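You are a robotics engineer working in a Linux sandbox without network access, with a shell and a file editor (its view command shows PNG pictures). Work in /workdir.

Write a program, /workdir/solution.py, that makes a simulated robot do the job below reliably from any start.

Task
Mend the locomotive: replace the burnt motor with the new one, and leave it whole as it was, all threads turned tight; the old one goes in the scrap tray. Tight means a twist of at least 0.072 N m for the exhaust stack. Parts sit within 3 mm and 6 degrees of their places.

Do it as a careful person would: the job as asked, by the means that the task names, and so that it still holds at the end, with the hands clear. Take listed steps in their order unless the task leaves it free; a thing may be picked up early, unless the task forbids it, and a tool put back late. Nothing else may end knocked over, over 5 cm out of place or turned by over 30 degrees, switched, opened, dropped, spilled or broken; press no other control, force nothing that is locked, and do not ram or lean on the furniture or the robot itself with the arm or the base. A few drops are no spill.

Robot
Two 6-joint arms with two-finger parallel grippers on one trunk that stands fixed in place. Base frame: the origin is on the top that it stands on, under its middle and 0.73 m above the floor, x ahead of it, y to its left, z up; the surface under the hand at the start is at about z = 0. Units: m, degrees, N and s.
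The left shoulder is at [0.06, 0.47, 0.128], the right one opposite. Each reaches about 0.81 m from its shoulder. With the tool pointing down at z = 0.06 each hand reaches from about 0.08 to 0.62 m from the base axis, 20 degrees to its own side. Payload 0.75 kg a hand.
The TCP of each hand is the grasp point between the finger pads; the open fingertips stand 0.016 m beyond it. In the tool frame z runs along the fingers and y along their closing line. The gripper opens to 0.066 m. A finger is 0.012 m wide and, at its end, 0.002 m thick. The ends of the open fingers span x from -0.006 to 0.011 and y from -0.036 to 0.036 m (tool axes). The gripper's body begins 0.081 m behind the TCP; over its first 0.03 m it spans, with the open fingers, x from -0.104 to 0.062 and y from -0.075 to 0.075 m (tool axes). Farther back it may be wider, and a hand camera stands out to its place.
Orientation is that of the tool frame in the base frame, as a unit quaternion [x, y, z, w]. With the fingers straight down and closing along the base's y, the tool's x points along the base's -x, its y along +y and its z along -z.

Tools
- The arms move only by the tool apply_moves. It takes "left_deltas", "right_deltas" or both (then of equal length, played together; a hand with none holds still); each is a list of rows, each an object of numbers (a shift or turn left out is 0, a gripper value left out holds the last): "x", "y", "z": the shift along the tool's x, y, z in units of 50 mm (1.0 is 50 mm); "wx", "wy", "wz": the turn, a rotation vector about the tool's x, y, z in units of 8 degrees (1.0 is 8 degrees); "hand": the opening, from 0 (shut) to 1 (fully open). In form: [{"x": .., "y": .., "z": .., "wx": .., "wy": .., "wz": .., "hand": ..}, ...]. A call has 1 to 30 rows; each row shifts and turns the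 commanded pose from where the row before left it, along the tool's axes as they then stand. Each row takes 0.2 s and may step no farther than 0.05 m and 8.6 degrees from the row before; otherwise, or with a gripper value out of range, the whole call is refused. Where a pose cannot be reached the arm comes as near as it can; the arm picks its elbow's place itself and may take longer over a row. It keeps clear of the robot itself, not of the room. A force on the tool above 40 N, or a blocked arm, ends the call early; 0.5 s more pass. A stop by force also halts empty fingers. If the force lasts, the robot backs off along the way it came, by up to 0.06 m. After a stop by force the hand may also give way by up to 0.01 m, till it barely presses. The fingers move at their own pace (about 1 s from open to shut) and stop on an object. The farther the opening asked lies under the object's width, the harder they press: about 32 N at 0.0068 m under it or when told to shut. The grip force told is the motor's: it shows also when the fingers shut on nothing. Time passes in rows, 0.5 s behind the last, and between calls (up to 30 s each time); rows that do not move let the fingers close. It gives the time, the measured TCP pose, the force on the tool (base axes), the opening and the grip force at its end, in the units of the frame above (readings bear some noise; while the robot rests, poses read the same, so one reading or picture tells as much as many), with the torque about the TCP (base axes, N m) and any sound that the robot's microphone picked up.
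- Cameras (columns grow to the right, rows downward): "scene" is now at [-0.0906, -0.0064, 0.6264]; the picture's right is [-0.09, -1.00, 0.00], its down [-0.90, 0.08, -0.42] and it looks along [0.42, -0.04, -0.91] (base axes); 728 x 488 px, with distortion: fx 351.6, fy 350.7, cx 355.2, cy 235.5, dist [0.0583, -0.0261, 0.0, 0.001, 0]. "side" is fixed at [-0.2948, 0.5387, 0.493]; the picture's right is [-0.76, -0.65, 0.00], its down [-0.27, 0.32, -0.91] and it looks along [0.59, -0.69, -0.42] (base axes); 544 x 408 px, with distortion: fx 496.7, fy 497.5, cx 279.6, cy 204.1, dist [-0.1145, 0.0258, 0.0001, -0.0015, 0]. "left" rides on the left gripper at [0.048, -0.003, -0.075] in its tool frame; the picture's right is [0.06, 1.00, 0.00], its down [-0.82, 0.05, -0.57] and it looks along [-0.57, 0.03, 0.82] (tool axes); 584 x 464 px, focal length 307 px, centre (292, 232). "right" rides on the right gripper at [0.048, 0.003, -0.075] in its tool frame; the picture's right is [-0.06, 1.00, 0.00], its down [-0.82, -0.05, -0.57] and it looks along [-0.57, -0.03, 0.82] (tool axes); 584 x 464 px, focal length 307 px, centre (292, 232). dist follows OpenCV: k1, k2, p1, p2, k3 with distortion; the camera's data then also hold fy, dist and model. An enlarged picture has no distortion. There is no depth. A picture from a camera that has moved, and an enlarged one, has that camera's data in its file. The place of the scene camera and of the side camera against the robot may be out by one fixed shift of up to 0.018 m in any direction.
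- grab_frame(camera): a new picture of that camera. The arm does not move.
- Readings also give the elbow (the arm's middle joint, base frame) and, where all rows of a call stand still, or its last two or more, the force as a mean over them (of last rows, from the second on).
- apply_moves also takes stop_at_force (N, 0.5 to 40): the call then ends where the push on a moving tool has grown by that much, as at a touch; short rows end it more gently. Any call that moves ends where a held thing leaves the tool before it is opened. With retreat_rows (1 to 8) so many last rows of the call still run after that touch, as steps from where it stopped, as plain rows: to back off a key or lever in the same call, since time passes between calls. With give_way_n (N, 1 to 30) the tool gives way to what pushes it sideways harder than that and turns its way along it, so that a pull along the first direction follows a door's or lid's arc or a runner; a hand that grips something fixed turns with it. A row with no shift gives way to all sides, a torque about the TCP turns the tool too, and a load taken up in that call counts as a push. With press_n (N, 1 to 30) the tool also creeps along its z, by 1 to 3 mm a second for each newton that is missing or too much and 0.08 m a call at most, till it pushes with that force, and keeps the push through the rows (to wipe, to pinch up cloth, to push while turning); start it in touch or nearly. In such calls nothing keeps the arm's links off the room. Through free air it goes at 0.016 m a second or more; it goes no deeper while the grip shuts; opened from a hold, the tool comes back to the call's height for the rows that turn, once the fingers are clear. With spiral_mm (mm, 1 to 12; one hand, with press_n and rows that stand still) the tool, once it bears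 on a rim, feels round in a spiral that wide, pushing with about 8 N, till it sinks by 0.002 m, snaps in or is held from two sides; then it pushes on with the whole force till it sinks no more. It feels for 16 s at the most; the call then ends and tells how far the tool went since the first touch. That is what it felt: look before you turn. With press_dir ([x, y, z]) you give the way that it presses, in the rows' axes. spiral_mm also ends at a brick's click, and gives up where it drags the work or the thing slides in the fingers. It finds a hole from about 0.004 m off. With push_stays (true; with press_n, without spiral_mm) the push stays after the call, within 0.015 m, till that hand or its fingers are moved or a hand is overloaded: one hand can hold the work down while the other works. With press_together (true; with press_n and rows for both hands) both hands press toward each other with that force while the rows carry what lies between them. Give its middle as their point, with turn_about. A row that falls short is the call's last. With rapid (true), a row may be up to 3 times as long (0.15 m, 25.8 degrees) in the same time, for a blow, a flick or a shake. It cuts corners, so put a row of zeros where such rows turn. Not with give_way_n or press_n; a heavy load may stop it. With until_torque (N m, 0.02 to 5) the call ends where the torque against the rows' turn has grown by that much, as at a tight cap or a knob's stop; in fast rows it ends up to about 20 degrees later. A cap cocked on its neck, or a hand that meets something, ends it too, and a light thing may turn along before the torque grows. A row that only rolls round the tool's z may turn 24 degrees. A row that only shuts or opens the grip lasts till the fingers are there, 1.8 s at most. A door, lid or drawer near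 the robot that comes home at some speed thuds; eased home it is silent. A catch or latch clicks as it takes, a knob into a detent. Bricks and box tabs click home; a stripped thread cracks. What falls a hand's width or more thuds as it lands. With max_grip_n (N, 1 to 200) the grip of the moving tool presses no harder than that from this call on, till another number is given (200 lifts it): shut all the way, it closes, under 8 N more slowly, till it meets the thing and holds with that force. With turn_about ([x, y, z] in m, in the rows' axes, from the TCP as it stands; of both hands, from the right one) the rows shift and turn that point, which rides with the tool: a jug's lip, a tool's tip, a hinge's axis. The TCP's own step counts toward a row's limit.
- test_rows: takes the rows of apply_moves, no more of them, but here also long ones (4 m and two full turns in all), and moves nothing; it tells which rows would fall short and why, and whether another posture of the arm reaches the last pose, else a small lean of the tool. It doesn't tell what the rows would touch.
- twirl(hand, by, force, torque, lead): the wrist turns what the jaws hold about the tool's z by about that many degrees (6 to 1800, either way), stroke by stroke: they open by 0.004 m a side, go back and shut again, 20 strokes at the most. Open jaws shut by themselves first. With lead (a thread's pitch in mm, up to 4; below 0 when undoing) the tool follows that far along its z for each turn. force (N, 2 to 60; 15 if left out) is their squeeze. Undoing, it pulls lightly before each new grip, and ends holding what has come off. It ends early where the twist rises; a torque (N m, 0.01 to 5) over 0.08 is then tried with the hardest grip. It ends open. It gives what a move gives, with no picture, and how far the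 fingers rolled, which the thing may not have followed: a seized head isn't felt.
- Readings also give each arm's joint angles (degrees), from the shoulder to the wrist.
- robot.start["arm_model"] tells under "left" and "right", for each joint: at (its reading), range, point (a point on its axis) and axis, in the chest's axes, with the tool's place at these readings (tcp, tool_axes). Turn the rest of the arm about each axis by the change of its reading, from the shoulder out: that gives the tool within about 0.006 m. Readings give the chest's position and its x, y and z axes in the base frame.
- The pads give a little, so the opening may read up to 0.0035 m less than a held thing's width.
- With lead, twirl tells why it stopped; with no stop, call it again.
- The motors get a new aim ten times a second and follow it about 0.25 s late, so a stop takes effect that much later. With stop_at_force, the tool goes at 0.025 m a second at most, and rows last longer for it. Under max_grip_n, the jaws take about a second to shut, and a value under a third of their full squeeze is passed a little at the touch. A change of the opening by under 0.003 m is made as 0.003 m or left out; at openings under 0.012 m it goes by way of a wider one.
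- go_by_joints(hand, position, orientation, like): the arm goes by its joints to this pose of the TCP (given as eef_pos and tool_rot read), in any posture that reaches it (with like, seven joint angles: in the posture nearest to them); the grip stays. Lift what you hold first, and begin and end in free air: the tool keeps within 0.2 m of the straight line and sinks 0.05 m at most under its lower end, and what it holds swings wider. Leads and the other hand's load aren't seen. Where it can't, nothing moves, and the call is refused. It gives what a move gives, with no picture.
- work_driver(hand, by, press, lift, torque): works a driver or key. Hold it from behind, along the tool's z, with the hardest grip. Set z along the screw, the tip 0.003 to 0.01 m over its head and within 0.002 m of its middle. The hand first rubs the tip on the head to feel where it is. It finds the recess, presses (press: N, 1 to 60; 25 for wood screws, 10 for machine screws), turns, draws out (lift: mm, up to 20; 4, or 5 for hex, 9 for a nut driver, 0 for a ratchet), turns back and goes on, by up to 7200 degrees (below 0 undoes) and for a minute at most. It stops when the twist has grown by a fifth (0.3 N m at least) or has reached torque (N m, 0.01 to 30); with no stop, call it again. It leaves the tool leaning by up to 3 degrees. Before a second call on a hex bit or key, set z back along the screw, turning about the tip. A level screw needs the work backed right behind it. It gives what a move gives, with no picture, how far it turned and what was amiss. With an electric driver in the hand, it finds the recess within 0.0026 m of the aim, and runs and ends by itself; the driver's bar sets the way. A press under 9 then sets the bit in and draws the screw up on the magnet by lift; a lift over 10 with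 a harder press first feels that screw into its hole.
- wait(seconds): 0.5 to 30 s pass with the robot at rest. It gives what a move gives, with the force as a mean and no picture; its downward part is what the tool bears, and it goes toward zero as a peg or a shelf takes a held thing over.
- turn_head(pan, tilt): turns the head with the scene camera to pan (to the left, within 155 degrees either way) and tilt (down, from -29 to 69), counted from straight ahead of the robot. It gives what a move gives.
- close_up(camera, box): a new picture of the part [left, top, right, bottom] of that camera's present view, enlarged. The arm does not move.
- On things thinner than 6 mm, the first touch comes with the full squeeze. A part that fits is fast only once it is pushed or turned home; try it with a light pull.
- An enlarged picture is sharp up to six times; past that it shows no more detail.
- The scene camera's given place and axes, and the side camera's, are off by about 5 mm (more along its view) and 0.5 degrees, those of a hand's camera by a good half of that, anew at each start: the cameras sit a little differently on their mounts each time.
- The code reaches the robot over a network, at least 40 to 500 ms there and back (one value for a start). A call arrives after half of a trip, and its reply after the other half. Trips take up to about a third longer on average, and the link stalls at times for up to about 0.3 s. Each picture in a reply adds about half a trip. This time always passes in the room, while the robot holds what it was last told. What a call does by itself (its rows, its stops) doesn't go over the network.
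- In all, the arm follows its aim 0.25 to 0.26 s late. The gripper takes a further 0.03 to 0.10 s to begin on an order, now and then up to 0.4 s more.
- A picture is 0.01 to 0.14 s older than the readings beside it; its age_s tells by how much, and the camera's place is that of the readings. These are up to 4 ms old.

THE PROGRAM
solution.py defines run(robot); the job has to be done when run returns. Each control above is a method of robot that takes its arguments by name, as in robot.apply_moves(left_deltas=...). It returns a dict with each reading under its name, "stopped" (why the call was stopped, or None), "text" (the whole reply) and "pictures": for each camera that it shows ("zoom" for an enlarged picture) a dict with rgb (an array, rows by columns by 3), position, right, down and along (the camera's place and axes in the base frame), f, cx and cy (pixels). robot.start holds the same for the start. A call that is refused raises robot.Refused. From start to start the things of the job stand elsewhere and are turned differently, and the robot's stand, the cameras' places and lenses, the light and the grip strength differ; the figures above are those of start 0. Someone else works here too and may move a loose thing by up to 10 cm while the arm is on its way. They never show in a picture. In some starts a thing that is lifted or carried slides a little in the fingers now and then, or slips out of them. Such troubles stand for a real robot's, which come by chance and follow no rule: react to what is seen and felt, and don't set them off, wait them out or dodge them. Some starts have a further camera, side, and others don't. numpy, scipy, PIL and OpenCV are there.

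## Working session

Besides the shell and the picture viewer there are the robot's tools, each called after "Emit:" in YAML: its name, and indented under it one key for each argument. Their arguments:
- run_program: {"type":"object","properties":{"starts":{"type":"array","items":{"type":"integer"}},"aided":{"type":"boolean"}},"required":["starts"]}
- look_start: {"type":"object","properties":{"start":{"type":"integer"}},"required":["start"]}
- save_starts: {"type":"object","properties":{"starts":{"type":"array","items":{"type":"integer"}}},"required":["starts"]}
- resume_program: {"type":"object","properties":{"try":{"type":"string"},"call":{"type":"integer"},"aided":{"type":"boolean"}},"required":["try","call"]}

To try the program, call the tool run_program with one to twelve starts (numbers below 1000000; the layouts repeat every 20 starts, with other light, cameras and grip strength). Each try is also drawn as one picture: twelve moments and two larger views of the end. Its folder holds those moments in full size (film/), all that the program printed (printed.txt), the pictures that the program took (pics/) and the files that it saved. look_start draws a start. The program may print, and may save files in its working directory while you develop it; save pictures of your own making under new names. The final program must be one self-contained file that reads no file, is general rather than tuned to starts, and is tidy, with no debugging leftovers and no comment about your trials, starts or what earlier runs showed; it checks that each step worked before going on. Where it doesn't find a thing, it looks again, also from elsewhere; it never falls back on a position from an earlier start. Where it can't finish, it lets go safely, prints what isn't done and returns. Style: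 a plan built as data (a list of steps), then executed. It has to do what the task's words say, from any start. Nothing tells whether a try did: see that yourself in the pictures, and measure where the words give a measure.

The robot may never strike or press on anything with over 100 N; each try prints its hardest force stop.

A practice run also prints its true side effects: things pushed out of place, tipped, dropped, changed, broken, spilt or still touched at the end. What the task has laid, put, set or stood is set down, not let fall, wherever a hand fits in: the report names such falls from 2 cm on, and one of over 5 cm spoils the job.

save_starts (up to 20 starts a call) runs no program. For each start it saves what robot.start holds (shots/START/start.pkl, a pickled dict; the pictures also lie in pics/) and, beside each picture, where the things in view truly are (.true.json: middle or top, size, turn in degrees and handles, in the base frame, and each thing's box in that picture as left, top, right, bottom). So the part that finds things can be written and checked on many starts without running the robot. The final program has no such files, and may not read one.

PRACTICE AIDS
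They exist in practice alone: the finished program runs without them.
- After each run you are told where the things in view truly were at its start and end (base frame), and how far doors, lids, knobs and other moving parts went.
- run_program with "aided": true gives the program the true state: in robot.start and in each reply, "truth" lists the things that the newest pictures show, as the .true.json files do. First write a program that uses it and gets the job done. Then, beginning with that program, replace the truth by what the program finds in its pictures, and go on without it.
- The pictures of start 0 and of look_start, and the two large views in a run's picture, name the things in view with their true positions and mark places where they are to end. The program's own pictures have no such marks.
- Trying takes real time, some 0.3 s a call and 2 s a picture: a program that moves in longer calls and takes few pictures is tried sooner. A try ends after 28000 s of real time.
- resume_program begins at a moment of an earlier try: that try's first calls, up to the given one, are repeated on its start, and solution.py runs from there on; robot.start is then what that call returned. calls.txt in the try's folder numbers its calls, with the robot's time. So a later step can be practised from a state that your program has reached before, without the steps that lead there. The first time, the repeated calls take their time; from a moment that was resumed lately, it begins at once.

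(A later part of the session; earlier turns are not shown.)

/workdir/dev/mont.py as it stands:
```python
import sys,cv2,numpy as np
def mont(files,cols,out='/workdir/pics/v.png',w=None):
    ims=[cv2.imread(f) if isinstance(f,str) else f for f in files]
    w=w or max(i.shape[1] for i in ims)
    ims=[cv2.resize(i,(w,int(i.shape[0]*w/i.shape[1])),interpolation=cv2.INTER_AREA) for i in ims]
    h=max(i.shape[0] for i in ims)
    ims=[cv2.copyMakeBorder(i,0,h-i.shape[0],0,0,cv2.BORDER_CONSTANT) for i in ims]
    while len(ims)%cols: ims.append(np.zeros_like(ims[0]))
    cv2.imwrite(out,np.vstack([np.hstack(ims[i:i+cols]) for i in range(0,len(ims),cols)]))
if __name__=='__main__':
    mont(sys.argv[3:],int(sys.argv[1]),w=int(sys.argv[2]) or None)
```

View /workdir/pics/v.png

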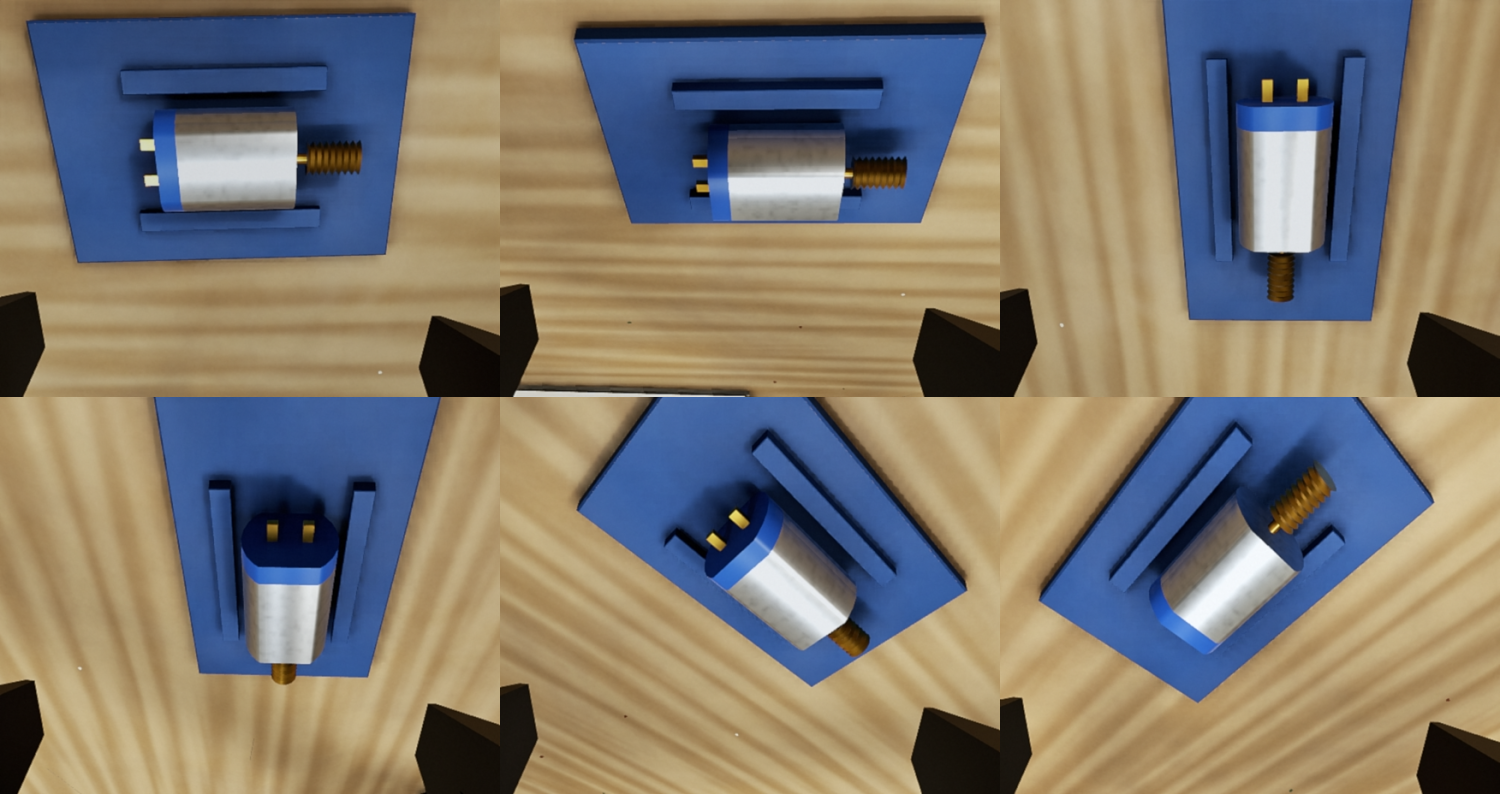

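```bash
cd /workdir; ls; ls src dev runs; wc -l src/*.py dev/*.py; cat dev/mk.sh; cat src/a_geom.py src/b_shape.py
```

```text
__pycache__
dev
ls_starts.py
pics
runs
shots
solution.py
src
start0
dev:
D.pkl
base0.py
bun.py
e1.py
e2.py
e3.py
ext.pkl
geo.py
hooks.py
inner.pkl
kin0.py
lib.py
mk.sh
mont.py
plot.py
t1.py
t10.py
t11.py
t12.py
t13.py
t14.py
t15.py
t16.py
t17.py
t18.py
t2.py
t3.py
t4.py
t5.py
t6.py
t7.py
t8.py
t9.py
vis0.py
x1.py
x2.py
x3.py
x4.py
x5.py
x6.py
x7.py
x8.py
x9.py
xlib.py

runs:
002_start2
003_start12
004_start12
005_start1
005_start12
005_start18
005_start7
006_start12
006_start18
006_start7
007_start12
008_start12
009_start12
010_start12
011_start12
012_start12
013_start12
014_start12
015_start12
015_start7
016_start12
017_start12
018_start7

src:
a_geom.py
b_shape.py
c_vision.py
d_things.py
e_arm.py
   80 src/a_geom.py
   85 src/b_shape.py
  200 src/c_vision.py
   28 src/d_things.py
  242 src/e_arm.py
   66 dev/base0.py
   46 dev/bun.py
   26 dev/e1.py
   11 dev/e2.py
   16 dev/e3.py
   29 dev/geo.py
   52 dev/hooks.py
   20 dev/kin0.py
    5 dev/lib.py
   11 dev/mont.py
    8 dev/plot.py
   19 dev/t1.py
   13 dev/t10.py
   13 dev/t11.py
   14 dev/t12.py
   15 dev/t13.py
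   20 dev/t14.py
   45 dev/t15.py
   12 dev/t16.py
   22 dev/t17.py
   11 dev/t18.py
   11 dev/t2.py
   21 dev/t3.py
   23 dev/t4.py
   20 dev/t5.py
   17 dev/t6.py
   10 dev/t7.py
   15 dev/t8.py
   35 dev/t9.py
  159 dev/vis0.py
   26 dev/x1.py
   22 dev/x2.py
   31 dev/x3.py
   26 dev/x4.py
   15 dev/x5.py
   24 dev/x6.py
   22 dev/x7.py
   16 dev/x8.py
    6 dev/x9.py
   37 dev/xlib.py
 1645 total
#!/bin/bash
cd /workdir; cat src/*.py dev/hooks.py "$@" > solution.py; python3 -m py_compile solution.py
"""Mends the toy locomotive: strips it, swaps the motor and builds it up again.

Things are found by fitting wire models to the pictures. Lengths are in metres and angles in
degrees, except that the models are drawn in millimetres and joints are held in radians.
"""
from collections import namedtuple

import cv2
import numpy as np
from numpy.linalg import inv, norm
from scipy.optimize import least_squares
from scipy.spatial import ConvexHull
from scipy.spatial.transform import Rotation

MM = 0.001


class Trouble(Exception):
    """A step did not work."""


# ---------------------------------------------------------------------------------- poses

def pose(place=(0, 0, 0), turn=None):
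    T = np.eye(4)
    T[:3, 3] = place
    if turn is not None:
        T[:3, :3] = turn
    return T


def spin(axes, degrees):
    return Rotation.from_euler(axes, degrees, degrees=True).as_matrix()


def pointing_down(yaw):
    """The tool's axes, fingers down, with its camera looking toward the heading yaw."""
    return spin("z", yaw) @ np.diag([-1.0, 1.0, -1.0])


def twist(v):
    return pose(v[:3], Rotation.from_rotvec(v[3:]).as_matrix())


def untwist(T):
    return np.r_[T[:3, 3], Rotation.from_matrix(T[:3, :3]).as_rotvec()]


def carry(T, points):
    return np.asarray(points, float) @ T[:3, :3].T + T[:3, 3]


def shifted(T, x=0.0, y=0.0, z=0.0):
    return pose([x, y, z]) @ T


def heading(T):
    return np.degrees(np.arctan2(T[1, 0], T[0, 0]))


def wrap(degrees):
    return (degrees + 180) % 360 - 180


def gap(A, B):
    """The distance and the angle between two poses."""
    v = untwist(inv(A) @ B)
    return norm(v[:3]), np.degrees(norm(v[3:]))


def blend(A, B, t):
    turn = Rotation.from_matrix(A[:3, :3].T @ B[:3, :3]).as_rotvec()
    return pose(A[:3, 3] + t * (B[:3, 3] - A[:3, 3]), A[:3, :3] @ Rotation.from_rotvec(t * turn).as_matrix())


def spread(xy, z, tilt, yaw):
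    """How unsure a pose is, from millimetres and degrees."""
    return np.r_[np.array([xy, xy, z]) * MM, np.radians([tilt, tilt, yaw])]


# --------------------------------------------------------------------------------- models

def box(x0, x1, y0, y1, z0, z1):
    return np.array([[x, y, z] for x in (x0, x1) for y in (y0, y1) for z in (z0, z1)], float)


def lathe(x, *rings, sides=24):
    """An upright solid of revolution at x, from (radius, z) rings."""
    a = np.arange(sides) * 2 * np.pi / sides
    return np.vstack([np.c_[x + r * np.cos(a), r * np.sin(a), np.full(sides, z)] for r, z in rings])


def prism(x0, x1, outline):
    return np.array([[x, y, z] for x in (x0, x1) for y, z in outline], float)


def both_sides(points):
    return [points, points * [1, -1, 1]]


class Shape:
    """A rigid thing: (colour, corners) of convex solids, and lines. A solid without a colour only hides."""

    def __init__(self, solids, lines=()):
        self.corners = np.vstack([points for _, points in solids] + list(lines)) * MM
        planes, edges, first, base = [], [], [], 0
        facets, paint = [np.zeros((0, 3, 3))], []
        for colour, points in solids:
            hull = ConvexHull(points * MM)
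            _, kept, face = np.unique(np.round(hull.equations * [1, 1, 1, 100], 4) + 0.0, axis=0,
                                      return_index=True, return_inverse=True)
            face = face.ravel() + len(planes)
            first.append(len(planes))
            planes.extend(hull.equations[kept])
            if colour:
                facets.append(hull.points[hull.simplices])
                paint += [colour] * len(face)
                edges += [(*np.delete(hull.simplices[i], j) + base, face[i], face[k])
                          for (i, j), k in np.ndenumerate(hull.neighbors) if k > i and face[k] != face[i]]
            base += len(points)
        for points in lines:
            edges += [(base + i, base + i + 1, -1, -1) for i in range(len(points) - 1)]
            base += len(points)
        self.planes, self.first = np.reshape(planes, (-1, 4)), first
        self.edges = np.array(edges, int).reshape(-1, 4)
        normals = np.vstack([self.planes[:, :3], [0, 0, 0]])
        self.sharp = (normals[self.edges[:, 2]] * normals[self.edges[:, 3]]).sum(1) < np.cos(np.radians(28))
        self.facets, self.paint = np.vstack(facets), np.array(paint)
        self.middle = (self.corners.min(0) + self.corners.max(0)) / 2

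    def hides(self, eye, points, margin=-0.15 * MM):
        """Which of the points lie behind the shape, seen from the eye."""
        if not self.first:
            return np.zeros(len(points), bool)
        height = self.planes[:, :3] @ eye + self.planes[:, 3] - margin
        rate = (points - eye) @ self.planes[:, :3].T + 1e-12
        t = -height / rate
        enter = np.maximum.reduceat(np.where(rate < 0, t, 0), self.first, axis=1)
        leave = np.minimum.reduceat(np.where(rate > 0, t, 1), self.first, axis=1)
        return (np.maximum(enter, 0) < np.minimum(leave, 1)).any(1)

    def edge_points(self, eye, step):
        """Points and directions on the edges that face the eye, about step radians apart."""
        front = np.r_[self.planes[:, :3] @ eye + self.planes[:, 3] > 0, True]
        a, b = front[self.edges[:, 2]], front[self.edges[:, 3]]
        edges = self.edges[(a != b) | (a & b & self.sharp)]
        A, B = self.corners[edges[:, 0]], self.corners[edges[:, 1]]
        length = norm(unit(A - eye) - unit(B - eye), axis=1) / step + 1e-9
        ends = np.cumsum(length)
        u = np.arange(0.5, length.sum())
        k = np.searchsorted(ends, u)
        return B[k] + (A - B)[k] * ((ends[k] - u) / length[k])[:, None], unit(B - A)[k]

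    def face_points(self, count):
        """Points strewn over the faces, with their colours."""
        rng = np.random.default_rng(0)
        area = norm(np.cross(self.facets[:, 1] - self.facets[:, 0], self.facets[:, 2] - self.facets[:, 0]), axis=1)
        k = rng.choice(len(area), count, p=area / area.sum())
        return np.einsum("ij,ijk->ik", rng.dirichlet([1, 1, 1], count), self.facets[k]), self.paint[k]


def unit(v):
    return v / (norm(v, axis=-1, keepdims=True) + 1e-12)
```

```bash
cd /workdir; cat src/c_vision.py src/d_things.py
```

```text
# --------------------------------------------------------------------------------- vision

Fit = namedtuple("Fit", "pose score colour seen")
WAYS = 12


def ramp(x, low, high):
    return np.clip((x - low) / (high - low), 0, 1)


class View:
    """One picture. camera is its pose in the base frame; screens are (shape, pose, margin) in the way."""

    def __init__(self, picture, camera=None):
        rgb, self.f = picture["rgb"], picture["f"]
        self.centre = np.array([picture["cx"], picture["cy"]]) - 0.5
        if picture.get("dist") is not None:
            K = np.array([[self.f, 0, self.centre[0]], [0, self.f, self.centre[1]], [0, 0, 1]])
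            lens = K.copy()
            lens[1, 1] = picture["fy"]
            rgb = cv2.undistort(rgb, lens, np.array(picture["dist"]), None, K)
        self.camera = told_camera(picture) if camera is None else camera
        self.rgb, self.size = rgb, np.array(rgb.shape[1::-1])
        self.image = cv2.GaussianBlur(rgb.astype(np.float32), (0, 0), 0.7)
        self.screens, self.maps = [], {}

    def project(self, points):
        return self.pixels(carry(inv(self.camera), points))

    def pixels(self, local):
        return local[..., :2] / np.maximum(local[..., 2:], MM) * self.f + self.centre

    def on_level(self, pixel, z):
        """Where the ray through a pixel meets the level z."""
        ray = self.camera[:3, :3] @ np.r_[(np.asarray(pixel) - self.centre) / self.f, 1]
        return self.camera[:3, 3] + ray * (z - self.camera[2, 3]) / ray[2]

    def shows(self, shape, T, points):
        """Which points of the shape at T are in the picture and in plain sight."""
        world = carry(T, points)
        pixel = self.project(world)
        ok = ((pixel > 3) & (pixel < self.size - 4)).all(1)
        for other, at, margin in [(shape, T, -0.15 * MM)] + self.screens:
            back = inv(at)
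            ok[ok] = ~other.hides(carry(back, self.camera[:3, 3]), carry(back, world[ok]), margin)
        return ok

    def outline(self, shape, T, step=4.0):
        points, ways = shape.edge_points(carry(inv(T), self.camera[:3, 3]), step / self.f)
        ok = self.shows(shape, T, points)
        return points[ok], ways[ok], len(ok)

    def colour(self, name):
        """How much each pixel looks like a named colour, 0 to 1."""
        if name not in self.maps:
            r, g, b = cv2.split(cv2.GaussianBlur(self.image, (0, 0), 1.0) + 6)
            self.maps[name] = COLOURS[name](r, g, b).astype(np.float32)
        return self.maps[name]

    def edge_distance(self):
        """For each of a dozen directions, how far each pixel is from an edge that runs that way."""
        if "edges" not in self.maps:
            image = cv2.GaussianBlur(self.image, (0, 0), 0.7)
            level = cv2.GaussianBlur(norm(image, axis=2), (0, 0), 1.5) + 60
            dx, dy = (cv2.Sobel(image, cv2.CV_32F, *d) / 8 / level[..., None] for d in ((1, 0), (0, 1)))
            xx, yy, xy = (dx * dx).sum(2), (dy * dy).sum(2), (dx * dy).sum(2)
            angle, strength = 0.5 * np.arctan2(2 * xy, xx - yy), np.sqrt(xx + yy) * 10000
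            found = cv2.Canny((strength * np.cos(angle)).astype(np.int16), (strength * np.sin(angle)).astype(np.int16),
                              200, 380, L2gradient=True) > 0
            turn = angle / np.pi * WAYS
            self.maps["edges"] = np.stack([cv2.distanceTransform(
                (~(found & (abs((turn - k + WAYS / 2) % WAYS - WAYS / 2) < 1.1))).astype(np.uint8), cv2.DIST_L2, 3)
                for k in range(WAYS)]).clip(0, 99)
        return self.maps["edges"]

    def nearest_edges(self, pixel, normal, reach):
        """How far along each normal the likeliest edge lies, and how clear it is."""
        offset = np.arange(-reach - 1, reach + 1.01, 0.5)
        along = normal[:, ::-1] * [1, -1]
        profile = 0
        for k in range(-2, 3):
            at = ((pixel + k * along)[:, None] + offset[:, None] * normal[:, None]).astype(np.float32)
            profile = profile + cv2.remap(self.image, at, None, cv2.INTER_LINEAR, borderMode=cv2.BORDER_REPLICATE) / 5
        slope, offset = norm(profile[:, 2:] - profile[:, :-2], axis=2), offset[1:-1]
        contrast = slope / (norm(profile[:, 1:-1], axis=2) + 60)
        peak = (slope[:, 1:-1] >= slope[:, :-2]) & (slope[:, 1:-1] > slope[:, 2:])
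        merit = peak * np.minimum(contrast[:, 1:-1], 0.08) * np.exp(-0.5 * (offset[1:-1] / (0.6 * reach)) ** 2)
        row, i = np.arange(len(pixel)), merit.argmax(1) + 1
        a, b, c = slope[row, i - 1], slope[row, i], slope[row, i + 1]
        fine = 0.5 * np.clip(0.5 * (a - c) / np.minimum(a - 2 * b + c, -1e-6), -1, 1)
        return offset[i] + fine, ramp(contrast[row, i], 0.015, 0.055) * peak.any(1)

    def painted(self, shape, T, count=900):
        """Points on the faces in sight, by colour."""
        if not len(shape.paint):
            return {}
        points, paint = shape.face_points(count)
        ok = self.shows(shape, T, points)
        return {name: points[ok & (paint == name)] for name in COLOURS if (ok & (paint == name)).any()}

    def colour_match(self, painted, local):
        """The share of the painted points that show their colour, for each pose in the camera's frame."""
        total, count = np.zeros(len(local)), 0
        for name, points in painted.items():
            pixel = self.pixels(points @ local[:, :3, :3].transpose(0, 2, 1) + local[:, None, :3, 3])
            u, v = np.clip(pixel.round().astype(int), 0, self.size - 1).transpose(2, 0, 1)
            total += self.colour(name)[v, u].sum(1)
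            count += len(points)
        return total / count if count else total + 1

    def refine(self, shape, T, guess, unsure, reaches=(6, 4, 3, 2, 2)):
        """Pulls the shape's edges onto those of the picture, from T on and not far from the guess."""
        pivot = pose(carry(guess, shape.middle))
        to_camera, firm = inv(self.camera), 1 / unsure ** 2
        for reach in reaches:
            points, ways, wanted = self.outline(shape, T)
            if len(points) < 12:
                return Fit(T, 0.0, 0.0, 0.0)
            pixel = self.project(carry(T, points))
            normal = unit(self.project(carry(T, points + 0.1 * MM * ways)) - pixel)[:, ::-1] * [-1, 1]
            offset, clear = self.nearest_edges(pixel, normal, reach)
            target = pixel + offset[:, None] * normal
            for k in range(5):
                world = carry(T, points)
                local = carry(to_camera, world)
                miss = ((self.pixels(local) - target) * normal).sum(1)
                pull = np.c_[normal, -(normal * local[:, :2]).sum(1) / local[:, 2]] * self.f / local[:, 2:]
                pull = pull @ to_camera[:3, :3]
                J = np.c_[pull, np.cross(world - pivot[:3, 3], pull)]
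                scale = max(0.6, 0.35 * reach * 0.8 ** k)
                weight = clear / (1 + (miss / scale) ** 2) ** 2 / (8 * scale ** 2)
                strayed = untwist(inv(pivot) @ T @ inv(guess) @ pivot)
                step = np.linalg.solve(J.T @ (J * weight[:, None]) + np.diag(firm), J.T @ (weight * miss) + firm * strayed)
                T = pivot @ twist(-step) @ inv(pivot) @ T
        colour = self.colour_match(self.painted(shape, T), (to_camera @ T)[None])[0]
        return Fit(T, np.mean((clear > 0.3) & (abs(miss) < 1)), colour, len(points) / wanted)

    def rough_places(self, shape, guess, unsure, keep):
        """A few likely poses round the guess, by a search that narrows from coarse to fine."""
        points, ways, _ = self.outline(shape, guess, 3.0)
        if len(points) < 12:
            return []
        thin = np.linspace(0, len(points) - 1, min(len(points), 180)).astype(int)
        points, ways = points[thin], ways[thin]
        painted = self.painted(shape, guess, 250)
        pivot = pose(carry(guess, shape.middle))
        before, after = inv(self.camera) @ pivot, inv(pivot) @ guess
        distance, rng = self.edge_distance(), np.random.default_rng(0)
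        depth, radius = norm(before[:3, 3]), norm(points - shape.middle, axis=1).mean()
        per_pixel = depth / self.f * np.r_[1, 1, 1, np.full(3, 1 / radius)]
        per_pixel[2] *= min(3, depth / radius)
        trials = np.vstack([np.zeros(6), rng.normal(size=(3000, 6)) * unsure])
        blur = np.clip(np.sort(unsure / per_pixel)[-2] * 0.4, 3, 16)
        while True:
            moves = np.tile(np.eye(4), (len(trials), 1, 1))
            moves[:, :3, :3], moves[:, :3, 3] = Rotation.from_rotvec(trials[:, 3:]).as_matrix(), trials[:, :3]
            local = before @ moves @ after
            turn = local[:, :3, :3].transpose(0, 2, 1).astype(np.float32)
            at = points.astype(np.float32) @ turn + local[:, None, :3, 3].astype(np.float32)
            along = ways.astype(np.float32) @ turn
            run = along[..., :2] * at[..., 2:] - at[..., :2] * along[..., 2:]
            way = np.round(np.arctan2(run[..., 0], -run[..., 1]) / np.pi * WAYS).astype(int) % WAYS
            u, v = np.clip(self.pixels(at).round().astype(int), 0, self.size - 1).transpose(2, 0, 1)
            merit = (1 / (1 + (distance[way, v, u] / blur) ** 2)).mean(1) + 0.6 * self.colour_match(painted, local)
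            merit -= 0.002 * ((trials / unsure) ** 2).sum(1)
            order, best = np.argsort(-merit), []
            while len(order) and len(best) < (keep if blur <= 2 else 20):
                best.append(trials[order[0]])
                order = order[norm((trials[order] - best[-1]) / per_pixel, axis=1) > 1.5 * blur]
            if blur <= 2:
                return [pivot @ twist(v) @ after for v in best]
            jitter = np.minimum(per_pixel * blur * 0.6, unsure * 0.5)
            trials = np.vstack([best, np.repeat(best, 60, 0) + rng.normal(size=(60 * len(best), 6)) * jitter])
            blur = max(2, blur * 0.7)

    def locate(self, shape, guess, unsure, keep=4):
        """The best fit of the shape near the guess; unsure is along and about the base's axes."""
        fits = [self.refine(shape, T, guess, unsure) for T in [guess] + self.rough_places(shape, guess, unsure, keep)]
        return max(fits, key=merit_of)


def merit_of(fit):
    return fit.score + 0.5 * fit.colour


def told_camera(picture):
    axes = np.c_[picture["right"], picture["down"], picture["along"]]
    return pose(picture["position"], Rotation.from_matrix(axes).as_matrix())


COLOURS = {
    "yellow": lambda r, g, b: ramp(b / r, 0.42, 0.27) * ramp(g / r, 0.35, 0.48) * ramp(r, 40, 70),
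    "red": lambda r, g, b: ramp(g / r, 0.55, 0.38) * ramp(b / g, 0.5, 0.7) * ramp(r, 30, 50),
    "green": lambda r, g, b: ramp(g / r, 1.05, 1.3) * ramp(g / b, 1.0, 1.2),
    "blue": lambda r, g, b: ramp(b / r, 1.1, 1.4) * ramp(b / g, 1.0, 1.2),
    "pale": lambda r, g, b: ramp(b / r, 0.55, 0.7) * ramp(r, 70, 110) * ramp(b / r, 1.4, 1.2),
    "black": lambda r, g, b: ramp(r + g + b, 260, 160),
}


def fingers(width):
    """What the fingers hide from the hand's camera, in the tool's frame."""
    blade = np.array([[10.3, 0, 16.2], [0, 0, 16.2], [10.3, 2, 16.2], [0, 2, 16.2], [16.2, 16, -15], [-12, 16, -15],
                      [-23.5, 6, -48], [-23.5, 30, -48], [16, 6, -20]])
    carriage = np.array([[16.2, 8, -15], [16.2, 17, -15], [27, 4, -50], [27, 45, -50], [0, 4, -70], [0, 45, -70],
                         [-20, 6, -45], [29, 4, -62], [29, 45, -62]])
    return Shape([(None, side) for part in (blade, carriage) for side in both_sides(part + [0, width / 2 / MM, 0])])


def finger_edges(width):
    line = np.array([[15.75, 15.95, -15], [10.05, 1.72, 16], [10.05, -0.13, 16], [0.05, -0.13, 16], [-20.55, 5.6, -40]])
    return Shape([], both_sides(line + [0, width / 2 / MM, 0]))


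ROOF = [(40 * u, 111 - 7 * u * u) for u in np.linspace(-1, 1, 9)] + [(40, 102), (-40, 102)]
CHASSIS = ([("grey", box(-95, 95, -38, 38, 33.5, 38)), ("yellow", box(-92, -40, -37, 37, 38, 76.5)),
            ("pale", prism(-95, -39, ROOF))]
           + [("red", box(95 * s, 99 * s, -38, 38, 12, 38)) for s in (1, -1)]
           + [("black", box(99 * s, 108 * s, -9, 9, 20, 31)) for s in (1, -1)]
           + [("yellow", post) for x in (-92, -45) for post in both_sides(box(x, x + 5, 32, 37, 76.5, 102))])
BONNET = [("yellow", box(-62, 62, -28, 28, 0, 54))]
STACK = [("black", lathe(0, (9.7, 0), (9.7, 19), (5, 22.3))), ("black", lathe(0, (5, 22.3), (5, 36)))]


def moved(solids, x, z):
    return [(colour, points + [x, 0, z]) for colour, points in solids]
```

```bash
cd /workdir; cat src/e_arm.py; cat dev/hooks.py dev/lib.py dev/xlib.py
```

```text
# ----------------------------------------------------------------------------------- arms

JOINTS = [0, 1, 3, 4, 5, 6]
FULL_OPENING = 0.066
FRICTION_PLAY = np.radians([0.40, 2.0, 0.9, 0.38, 0.70, 0.40])
BIAS_SPREAD = np.r_[np.radians([1.0, 1.0, 1.2, 2.0, 2.0, 3.0]), np.radians([1.5, 2.0, 4.0, 4.0])]


class Link:
    """The robot and its newest readings."""

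    def __init__(self, robot):
        self.robot, self.reading = robot, robot.start

    def call(self, name, **arguments):
        try:
            reply = getattr(self.robot, name)(**arguments)
        except self.robot.Refused as refusal:
            raise Trouble(f"{name} was refused: {refusal}") from refusal
        if "left_eef_pos" in reply:
            self.reading = reply
        return reply

    def picture(self, camera, window=None):
        if window is None:
            return self.call("grab_frame", camera=camera)["pictures"][camera]
        return self.call("close_up", camera=camera, box=[float(side) for side in window])["pictures"]["zoom"]

    def framed(self, camera, points, margin):
        """A picture of just the part of the view that holds these points, given in the camera's frame."""
        whole = self.robot.start["pictures"][camera]
        size = np.array(whole["rgb"].shape[1::-1])
        depth = np.maximum(points[:, 2:], 0.02)
        pixel = points[:, :2] / depth * whole["f"] + [whole["cx"], whole["cy"]]
        pad = margin / depth * whole["f"]
        low, high = np.clip((pixel - pad).min(0), 0, size), np.clip((pixel + pad).max(0), 0, size)
        half = size / 2 * max(((high - low) / size).max(), 0.25)
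        if half[0] > 0.45 * size[0]:
            return self.picture(camera)
        middle = np.clip((low + high) / 2, half, size - half)
        return self.picture(camera, np.r_[middle - half, middle + half])


class Arm:
    """One arm: where its tool truly is, and moves that allow for the friction in its joints."""

    def __init__(self, link, side):
        self.link, self.side = link, side
        start = link.robot.start
        model, chest = start["arm_model"][side], np.array(start["chest position"]).round(3)
        self.home = np.radians(model["at"])[JOINTS]
        self.limits = np.radians(model["range"])[JOINTS]
        self.pivots, self.axes = np.array(model["point"])[JOINTS] + chest, unit(np.array(model["axis"])[JOINTS])
        self.sense = np.sign(self.axes[0, 2])
        self.home_tool = pose(model["tcp"] + chest, Rotation.from_matrix(np.transpose(model["tool_axes"])).as_matrix())
        self.mount = inv(self.home_tool) @ told_camera(start["pictures"][side])
        self.sightings = []
        self.bias = np.zeros(len(BIAS_SPREAD))
        self.play = FRICTION_PLAY.copy()
        self.q = self.home
        self.read()
        self.aim, self.lead = self.q.copy(), self.play / 2

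    def __getitem__(self, name):
        return self.link.reading[f"{self.side}_{name}"]

    @property
    def width(self):
        return self["gripper_width"]

    @property
    def tool(self):
        return self.true_tool(self.q)

    def chain(self, q):
        """The tool's pose at these joint angles, with each joint's axis and pivot."""
        T, axes, pivots = np.eye(4), [], []
        turns = Rotation.from_rotvec(self.axes * (q - self.home)[:, None]).as_matrix()
        for turn, axis, pivot in zip(turns, self.axes, self.pivots):
            axes.append(T[:3, :3] @ axis)
            pivots.append(T[:3, :3] @ pivot + T[:3, 3])
            T = T @ pose(pivot - turn @ pivot, turn)
        return T @ self.home_tool, np.array(axes), np.array(pivots)

    def bend(self, q, bias):
        """How far the joints truly stand from their readings: fixed offsets and sag under the hand's weight."""
        _, axes, pivots = self.chain(q)
        lever = np.cross(pivots[5] - pivots, axes)[:, 2]
        return bias[:6] + np.r_[0, bias[6:], 0] * lever

    def true_tool(self, q, bias=None):
        return self.chain(q + self.bend(q, self.bias if bias is None else bias))[0]

    def solve(self, target, q):
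        """Joint angles near q that put the tool's reading at the target, and how far they miss it."""
        for _ in range(40):
            T, axes, pivots = self.chain(q)
            miss = np.r_[target[:3, 3] - T[:3, 3], Rotation.from_matrix(target[:3, :3] @ T[:3, :3].T).as_rotvec()]
            if abs(miss).max() < 1e-5:
                break
            J = np.c_[np.cross(axes, T[:3, 3] - pivots), axes].T
            step = np.linalg.solve(J.T @ J + 1e-5 * np.eye(6), J.T @ miss)
            q = q + step * min(1, 0.4 / abs(step).max())
        return q, abs(miss).max()

    def joints_for(self, target, near=None):
        """The readings at which the tool truly is at the target, or None if it is out of reach."""
        if near is None:
            away = target[:2, 3] - self.pivots[0, :2]
            bearing = np.degrees(np.arctan2(away[1], away[0]))
            near = np.radians([self.sense * bearing, 10, 70, 0, 100, self.sense * wrap(bearing - heading(target) - 180)])
        q, miss = self.solve(target, near)
        q = q - self.bend(q - self.bend(q, self.bias), self.bias)
        inside = (q > self.limits[:, 0] + 0.03).all() and (q < self.limits[:, 1] - 0.03).all() and q[2] > 0.2
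        return q if miss < 1e-3 and inside else None

    def read(self):
        told = pose(self["eef_pos"], Rotation.from_quat(self["tool_rot"]).as_matrix())
        self.q = self.solve(told, np.radians(self["joint angles"])[JOINTS])[0]

    def call(self, name, **arguments):
        reply = self.link.call(name, **arguments)
        self.read()
        return reply

    def send(self, rows, **options):
        return self.call("apply_moves", **{f"{self.side}_deltas": rows}, **options)

    def path(self, targets, pace):
        """Joint angles along straight lines through the targets, a row apart."""
        here, path = self.tool, [self.q]
        for target in targets:
            end = self.joints_for(target)
            if end is None:
                raise Trouble(f"the {self.side} hand cannot reach that far")
            roll = np.degrees(end[5] - path[-1][5]) * self.sense
            unrolled = target @ pose(turn=spin("z", -roll))
            distance, angle = gap(here, unrolled)
            count = int(np.ceil(max(distance / pace, (angle + abs(roll)) / min(7.0, 600 * pace), 1e-3)))
            for t in np.arange(1, count + 1) / count:
                path.append(self.joints_for(blend(here, unrolled, t) @ pose(turn=spin("z", roll * t)), path[-1]))
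                if path[-1] is None:
                    raise Trouble(f"the {self.side} hand cannot get there in a straight line")
            here = target
        return path

    def follow(self, path, rest=1, free=True, opening=None, **options):
        """Leads each joint along the path by what its friction takes, and learns that from where it ends."""
        mark, way, aims = path[0].copy(), np.zeros(6), [self.aim]
        for q, ahead in zip(path, path[1:] + path[-1:]):
            moving = abs(ahead - mark) > np.radians(0.03)
            turned = moving & (np.sign(ahead - mark) != way)
            way[moving], mark[moving] = np.sign(ahead - mark)[moving], ahead[moving]
            lag = np.where(way > 0, self.lead, np.where(way < 0, self.lead - self.play, self.aim - path[0]))
            if q is not path[0] or turned.any():
                aims.append(q + lag)
        poses = [self.chain(q)[0] for q in aims]
        rows = [row for A, B in zip(poses, poses[1:]) for row in rows_between(A, B)] + [{"x": 0.0}] * rest
        if opening is not None:
            rows[0] = dict(rows[0], hand=float(opening / FULL_OPENING))
        for k in range(0, len(rows), 30):
            reply = self.send(rows[k:k + 30], **options)
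            if reply["stopped"]:
                self.forget_aim()
                return reply["stopped"]
        before, self.aim = self.aim - path[0], aims[-1]
        if free:
            self.learn(path[0], before, way)
        return None

    def learn(self, start, lag_before, way):
        lag = self.aim - self.q
        slid = (self.q - start) * way > np.radians(0.04)
        turned_back = slid & (abs(self.q - start).max() < 0.06) & (abs(lag - lag_before) > 0.7 * self.play)
        stuck = (way != 0) & ~slid & (abs(self.q - start).max() < 0.06)
        self.play = np.where(turned_back, 0.7 * self.play + 0.3 * abs(lag - lag_before), self.play)
        self.play = np.clip(self.play, 0.5 * FRICTION_PLAY, 1.8 * FRICTION_PLAY)
        edge = np.where(way > 0, lag, lag + self.play)
        self.lead = np.where(stuck, edge + way * 0.06 * self.play, np.where(way != 0, edge, self.lead))

    def forget_aim(self):
        """After a call that moved the arm by itself, takes the aim to be midway in the play."""
        self.aim = self.q + self.lead - self.play / 2

    def go(self, *targets, pace=0.03, within=None, tries=6, opening=None):
        """Moves through free air along straight lines, then creeps till it is within that distance."""
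        stopped = self.follow(self.path(targets, pace), opening=opening)
        for _ in range(tries if within else 0):
            distance, angle = gap(self.tool, targets[-1])
            if stopped or (distance < within and angle < 600 * within):
                break
            stopped = self.follow(self.path(targets[-1:], 0.003), rest=2)
        if stopped:
            raise Trouble(f"the {self.side} hand was stopped: {stopped}")

    def open(self, opening):
        self.send([{"hand": float(opening / FULL_OPENING)}])

    def shut(self, force):
        self.send([{"hand": 0.0}, {"x": 0.0}], max_grip_n=force)

    def view(self, points=None, margin=0.012):
        """A picture from the hand's camera, enlarged round these points of the base frame."""
        if points is None:
            picture = self.link.picture(self.side)
        else:
            picture = self.link.framed(self.side, carry(inv(self.tool @ self.mount), points), margin)
        view = View(picture, self.tool @ self.mount)
        view.screens = [(fingers(self.width), self.tool, 0.7 * MM)]
        return view

    def find_camera(self):
        """Finds how the camera sits on its mount from where the open fingers show."""
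        view = View(self.link.picture(self.side), self.mount)
        fit = view.locate(finger_edges(self.width), np.eye(4), spread(3, 3, 0.3, 0.3))
        if fit.score > 0.85:
            self.mount = inv(fit.pose) @ self.mount
        return fit.score > 0.85

    def calibrate(self, seen):
        """Learns the joints' offsets from one more sight of the same thing standing on the table."""
        self.sightings.append((self.q, inv(self.tool) @ seen))

        def misfit(x):
            stand = pose([x[-3], x[-2], 0], spin("z", heading(seen) + np.degrees(x[-1])))
            stand[:2, 3] += seen[:2, 3]
            misses = [untwist(inv(stand) @ self.true_tool(q, x[:-3]) @ T) / spread(0.5, 0.5, 0.2, 0.2)
                      for q, T in self.sightings]
            return np.concatenate(misses + [x[:-3] / BIAS_SPREAD])

        self.bias = least_squares(misfit, np.r_[self.bias, 0, 0, 0]).x[:-3]
        return self.tool @ self.sightings[-1][1]


def rows_between(A, B):
    distance, angle = gap(A, B)
    count = int(np.ceil(max(distance / 0.048, angle / 8.3, 1e-3)))
    steps = [untwist(inv(blend(A, B, k / count)) @ blend(A, B, (k + 1) / count)) for k in range(count)]
    return [dict(zip(("x", "y", "z", "wx", "wy", "wz"), np.r_[v[:3] / 0.05, np.degrees(v[3:]) / 8].tolist()))
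            for v in steps]


# ---- development hooks
import pickle, os, time, traceback
np.set_printoptions(precision=2, suppress=True, linewidth=170)
DEV = dict(calls=0, n=0)
def pr(T): return np.round(np.r_[T[:3,3]*1000,Rotation.from_matrix(T[:3,:3]).as_euler('xyz',degrees=True)],1)
def log(*a):
    print(f"[{DEV['calls']}]",*a)
_call=Link.call
def _call2(self,name,**k):
    DEV['calls']+=1
    r=_call(self,name,**k)
    if r.get('truth'): DEV['truth']=r['truth']
    if r.get('stopped'): log('STOPPED',name,r['stopped'])
    extra=[l for l in r['text'].split('\n') if not l.startswith(('left_','right_','time_s','chest','head pan','left joints','right joints','taken')) and 'times; it has' not in l and l.strip()]
    if extra: log('TEXT',name,extra)
    return r
Link.call=_call2
def truth(name):
    for t in DEV.get('truth',[]):
        if t['name']==name and 'centre' in t: return t
def overlay(v,items,z=1.5):
    im=cv2.resize(v.rgb[:,:,::-1],None,fx=z,fy=z,interpolation=cv2.INTER_CUBIC)
    for k,(m,T) in enumerate(items):
        P,_,_=v.outline(m,T,2.0); uv=(v.project(carry(T,P))+0.5)*z-0.5
        col=[(255,0,255),(255,255,0),(0,255,0),(0,0,255)][k%4]
        for a in np.round(uv).astype(int): im[a[1],a[0]]=col
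    return im
def dump(v,name,**k):
    pickle.dump(dict(rgb=v.rgb,f=v.f,centre=v.centre,camera=v.camera,screens=[(vars(s),T,m) for s,T,m in v.screens],**k),open(name+'.pkl','wb'))
    cv2.imwrite(name+'.png',v.rgb[:,:,::-1])
def mkshape(d):
    s=Shape.__new__(Shape); s.__dict__.update(d); return s
def undump(f):
    d=pickle.load(open(f,'rb')); v=View(dict(rgb=d['rgb'],f=d['f'],cx=d['centre'][0]+0.5,cy=d['centre'][1]+0.5),d['camera'])
    v.screens=[(mkshape(s),T,m) for s,T,m in d['screens']]; v.d=d
    return v
_locate=View.locate
def _locate2(self,shape,guess,unsure,**k):
    t=time.process_time(); r=_locate(self,shape,guess,unsure,**k); DEV['n']+=1
    if not DEV.get('quiet'):
        name=f"L{DEV['n']:03d}"; d=pr(inv(guess)@r.pose)
        log(f"  {name} {getattr(shape,'name','')} s={r.score:.2f} c={r.colour:.2f} v={r.seen:.2f} d={d} {time.process_time()-t:.1f}s")
        pickle.dump(dict(rgb=self.rgb,f=self.f,centre=self.centre,camera=self.camera,screens=[(vars(s),T,m) for s,T,m in self.screens],shape=vars(shape),guess=guess,unsure=unsure,fit=tuple(r)),open(name+'.pkl','wb'))
    return r
View.locate=_locate2
def show(a,tag=''):
    log(tag,'t',a.link.reading['time_s'],pr(a.tool@pose(turn=np.diag([-1.,1,-1]))),'F',a['ft_force'],'Tq',a['torque'],'w',a.width,a['grip_force'],'q6',a['joint angles'][6])
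_go=Arm.go
def _go2(self,*targets,**k):
    n=DEV['calls']; _go(self,*targets,**k); d=pr(inv(targets[-1])@self.tool)
    if k.get('within'): log('   go',self.side,'calls',DEV['calls']-n,'err',d)
Arm.go=_go2
import os,glob
os.environ['OMP_NUM_THREADS']='1'; os.environ['OPENBLAS_NUM_THREADS']='1'
for f in sorted(glob.glob('/workdir/src/*.py'))+['/workdir/dev/hooks.py']: exec(compile(open(f).read(),f,'exec'))
DEV['quiet']=True
from mont import mont
def resume(robot,start,calls):
    st=pickle.load(open(f'/workdir/shots/{start}/start.pkl','rb'))
    class R:
        start=st; Refused=robot.Refused
        def __getattr__(s,n): return getattr(robot,n)
    DEV['calls']=calls
    return Link(R())
def roll(a,deg,step=20.,**k):
    n=int(np.ceil(abs(deg)/step)); q0=a.q[5]
    r=a.send([{'wz':deg/n/8}]*n,**k); a.aim[5]+=np.radians(deg)*a.sense
    return r
def scene(link,TL,name):
    dump(View(link.framed('scene',carry(inv(told_camera(link.robot.start['pictures']['scene']))@TL,Shape(CHASSIS).corners),0.03)),name)

def relax(a):
    new=a.q+a.lead-a.play/2
    a.send(rows_between(a.chain(a.aim)[0],a.chain(new)[0])); a.aim=new
def tr(*names):
    for n in names:
        t=truth(n); log('   T',n,t and (t['centre'],t['yaw'],t['tilt']))
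def orbit(a,TL,centre,name,views,dist,half=0.05,row=110):
    c=carry(TL,centre)
    for i,(yaw,tilt) in enumerate(views):
        R=pointing_down(heading(TL)+yaw)@spin('y',-tilt)
        ray=unit(a.mount[:3,:3]@np.array([0,(row-232)/307,1]))
        B=pose(c-R@(a.mount[:3,3]+ray*dist),R)
        try: a.go(B)
        except Trouble as e: log('skip',name,i,e); continue
        relax(a)
        v=a.view(np.array([c]),half); dump(v,f'{name}{i}',TL=TL,tool=a.tool,q=a.q)
def setup12(robot,calls,run):
    link=resume(robot,12,calls); a=Arm(link,'right'); a.call('wait',seconds=0.5)
    a.mount=pose(np.array([46.7,2.8,-75])*MM,spin('xyz',[-35,-0.1,93.4]))
    a.bias=np.radians([0,-1.28,1.64,-0.68,1.36,-0.85,-0.48,1.58,-1.17,0.71])
    st=pickle.load(open(f'/workdir/runs/{run}/st.pkl','rb')); a.aim,a.lead,a.play=st['aim'],st['lead'],st['play']
    return link,a,st['TL']
def save(a,TL): pickle.dump(dict(TL=TL,aim=a.aim,lead=a.lead,play=a.play),open('st.pkl','wb'))
```

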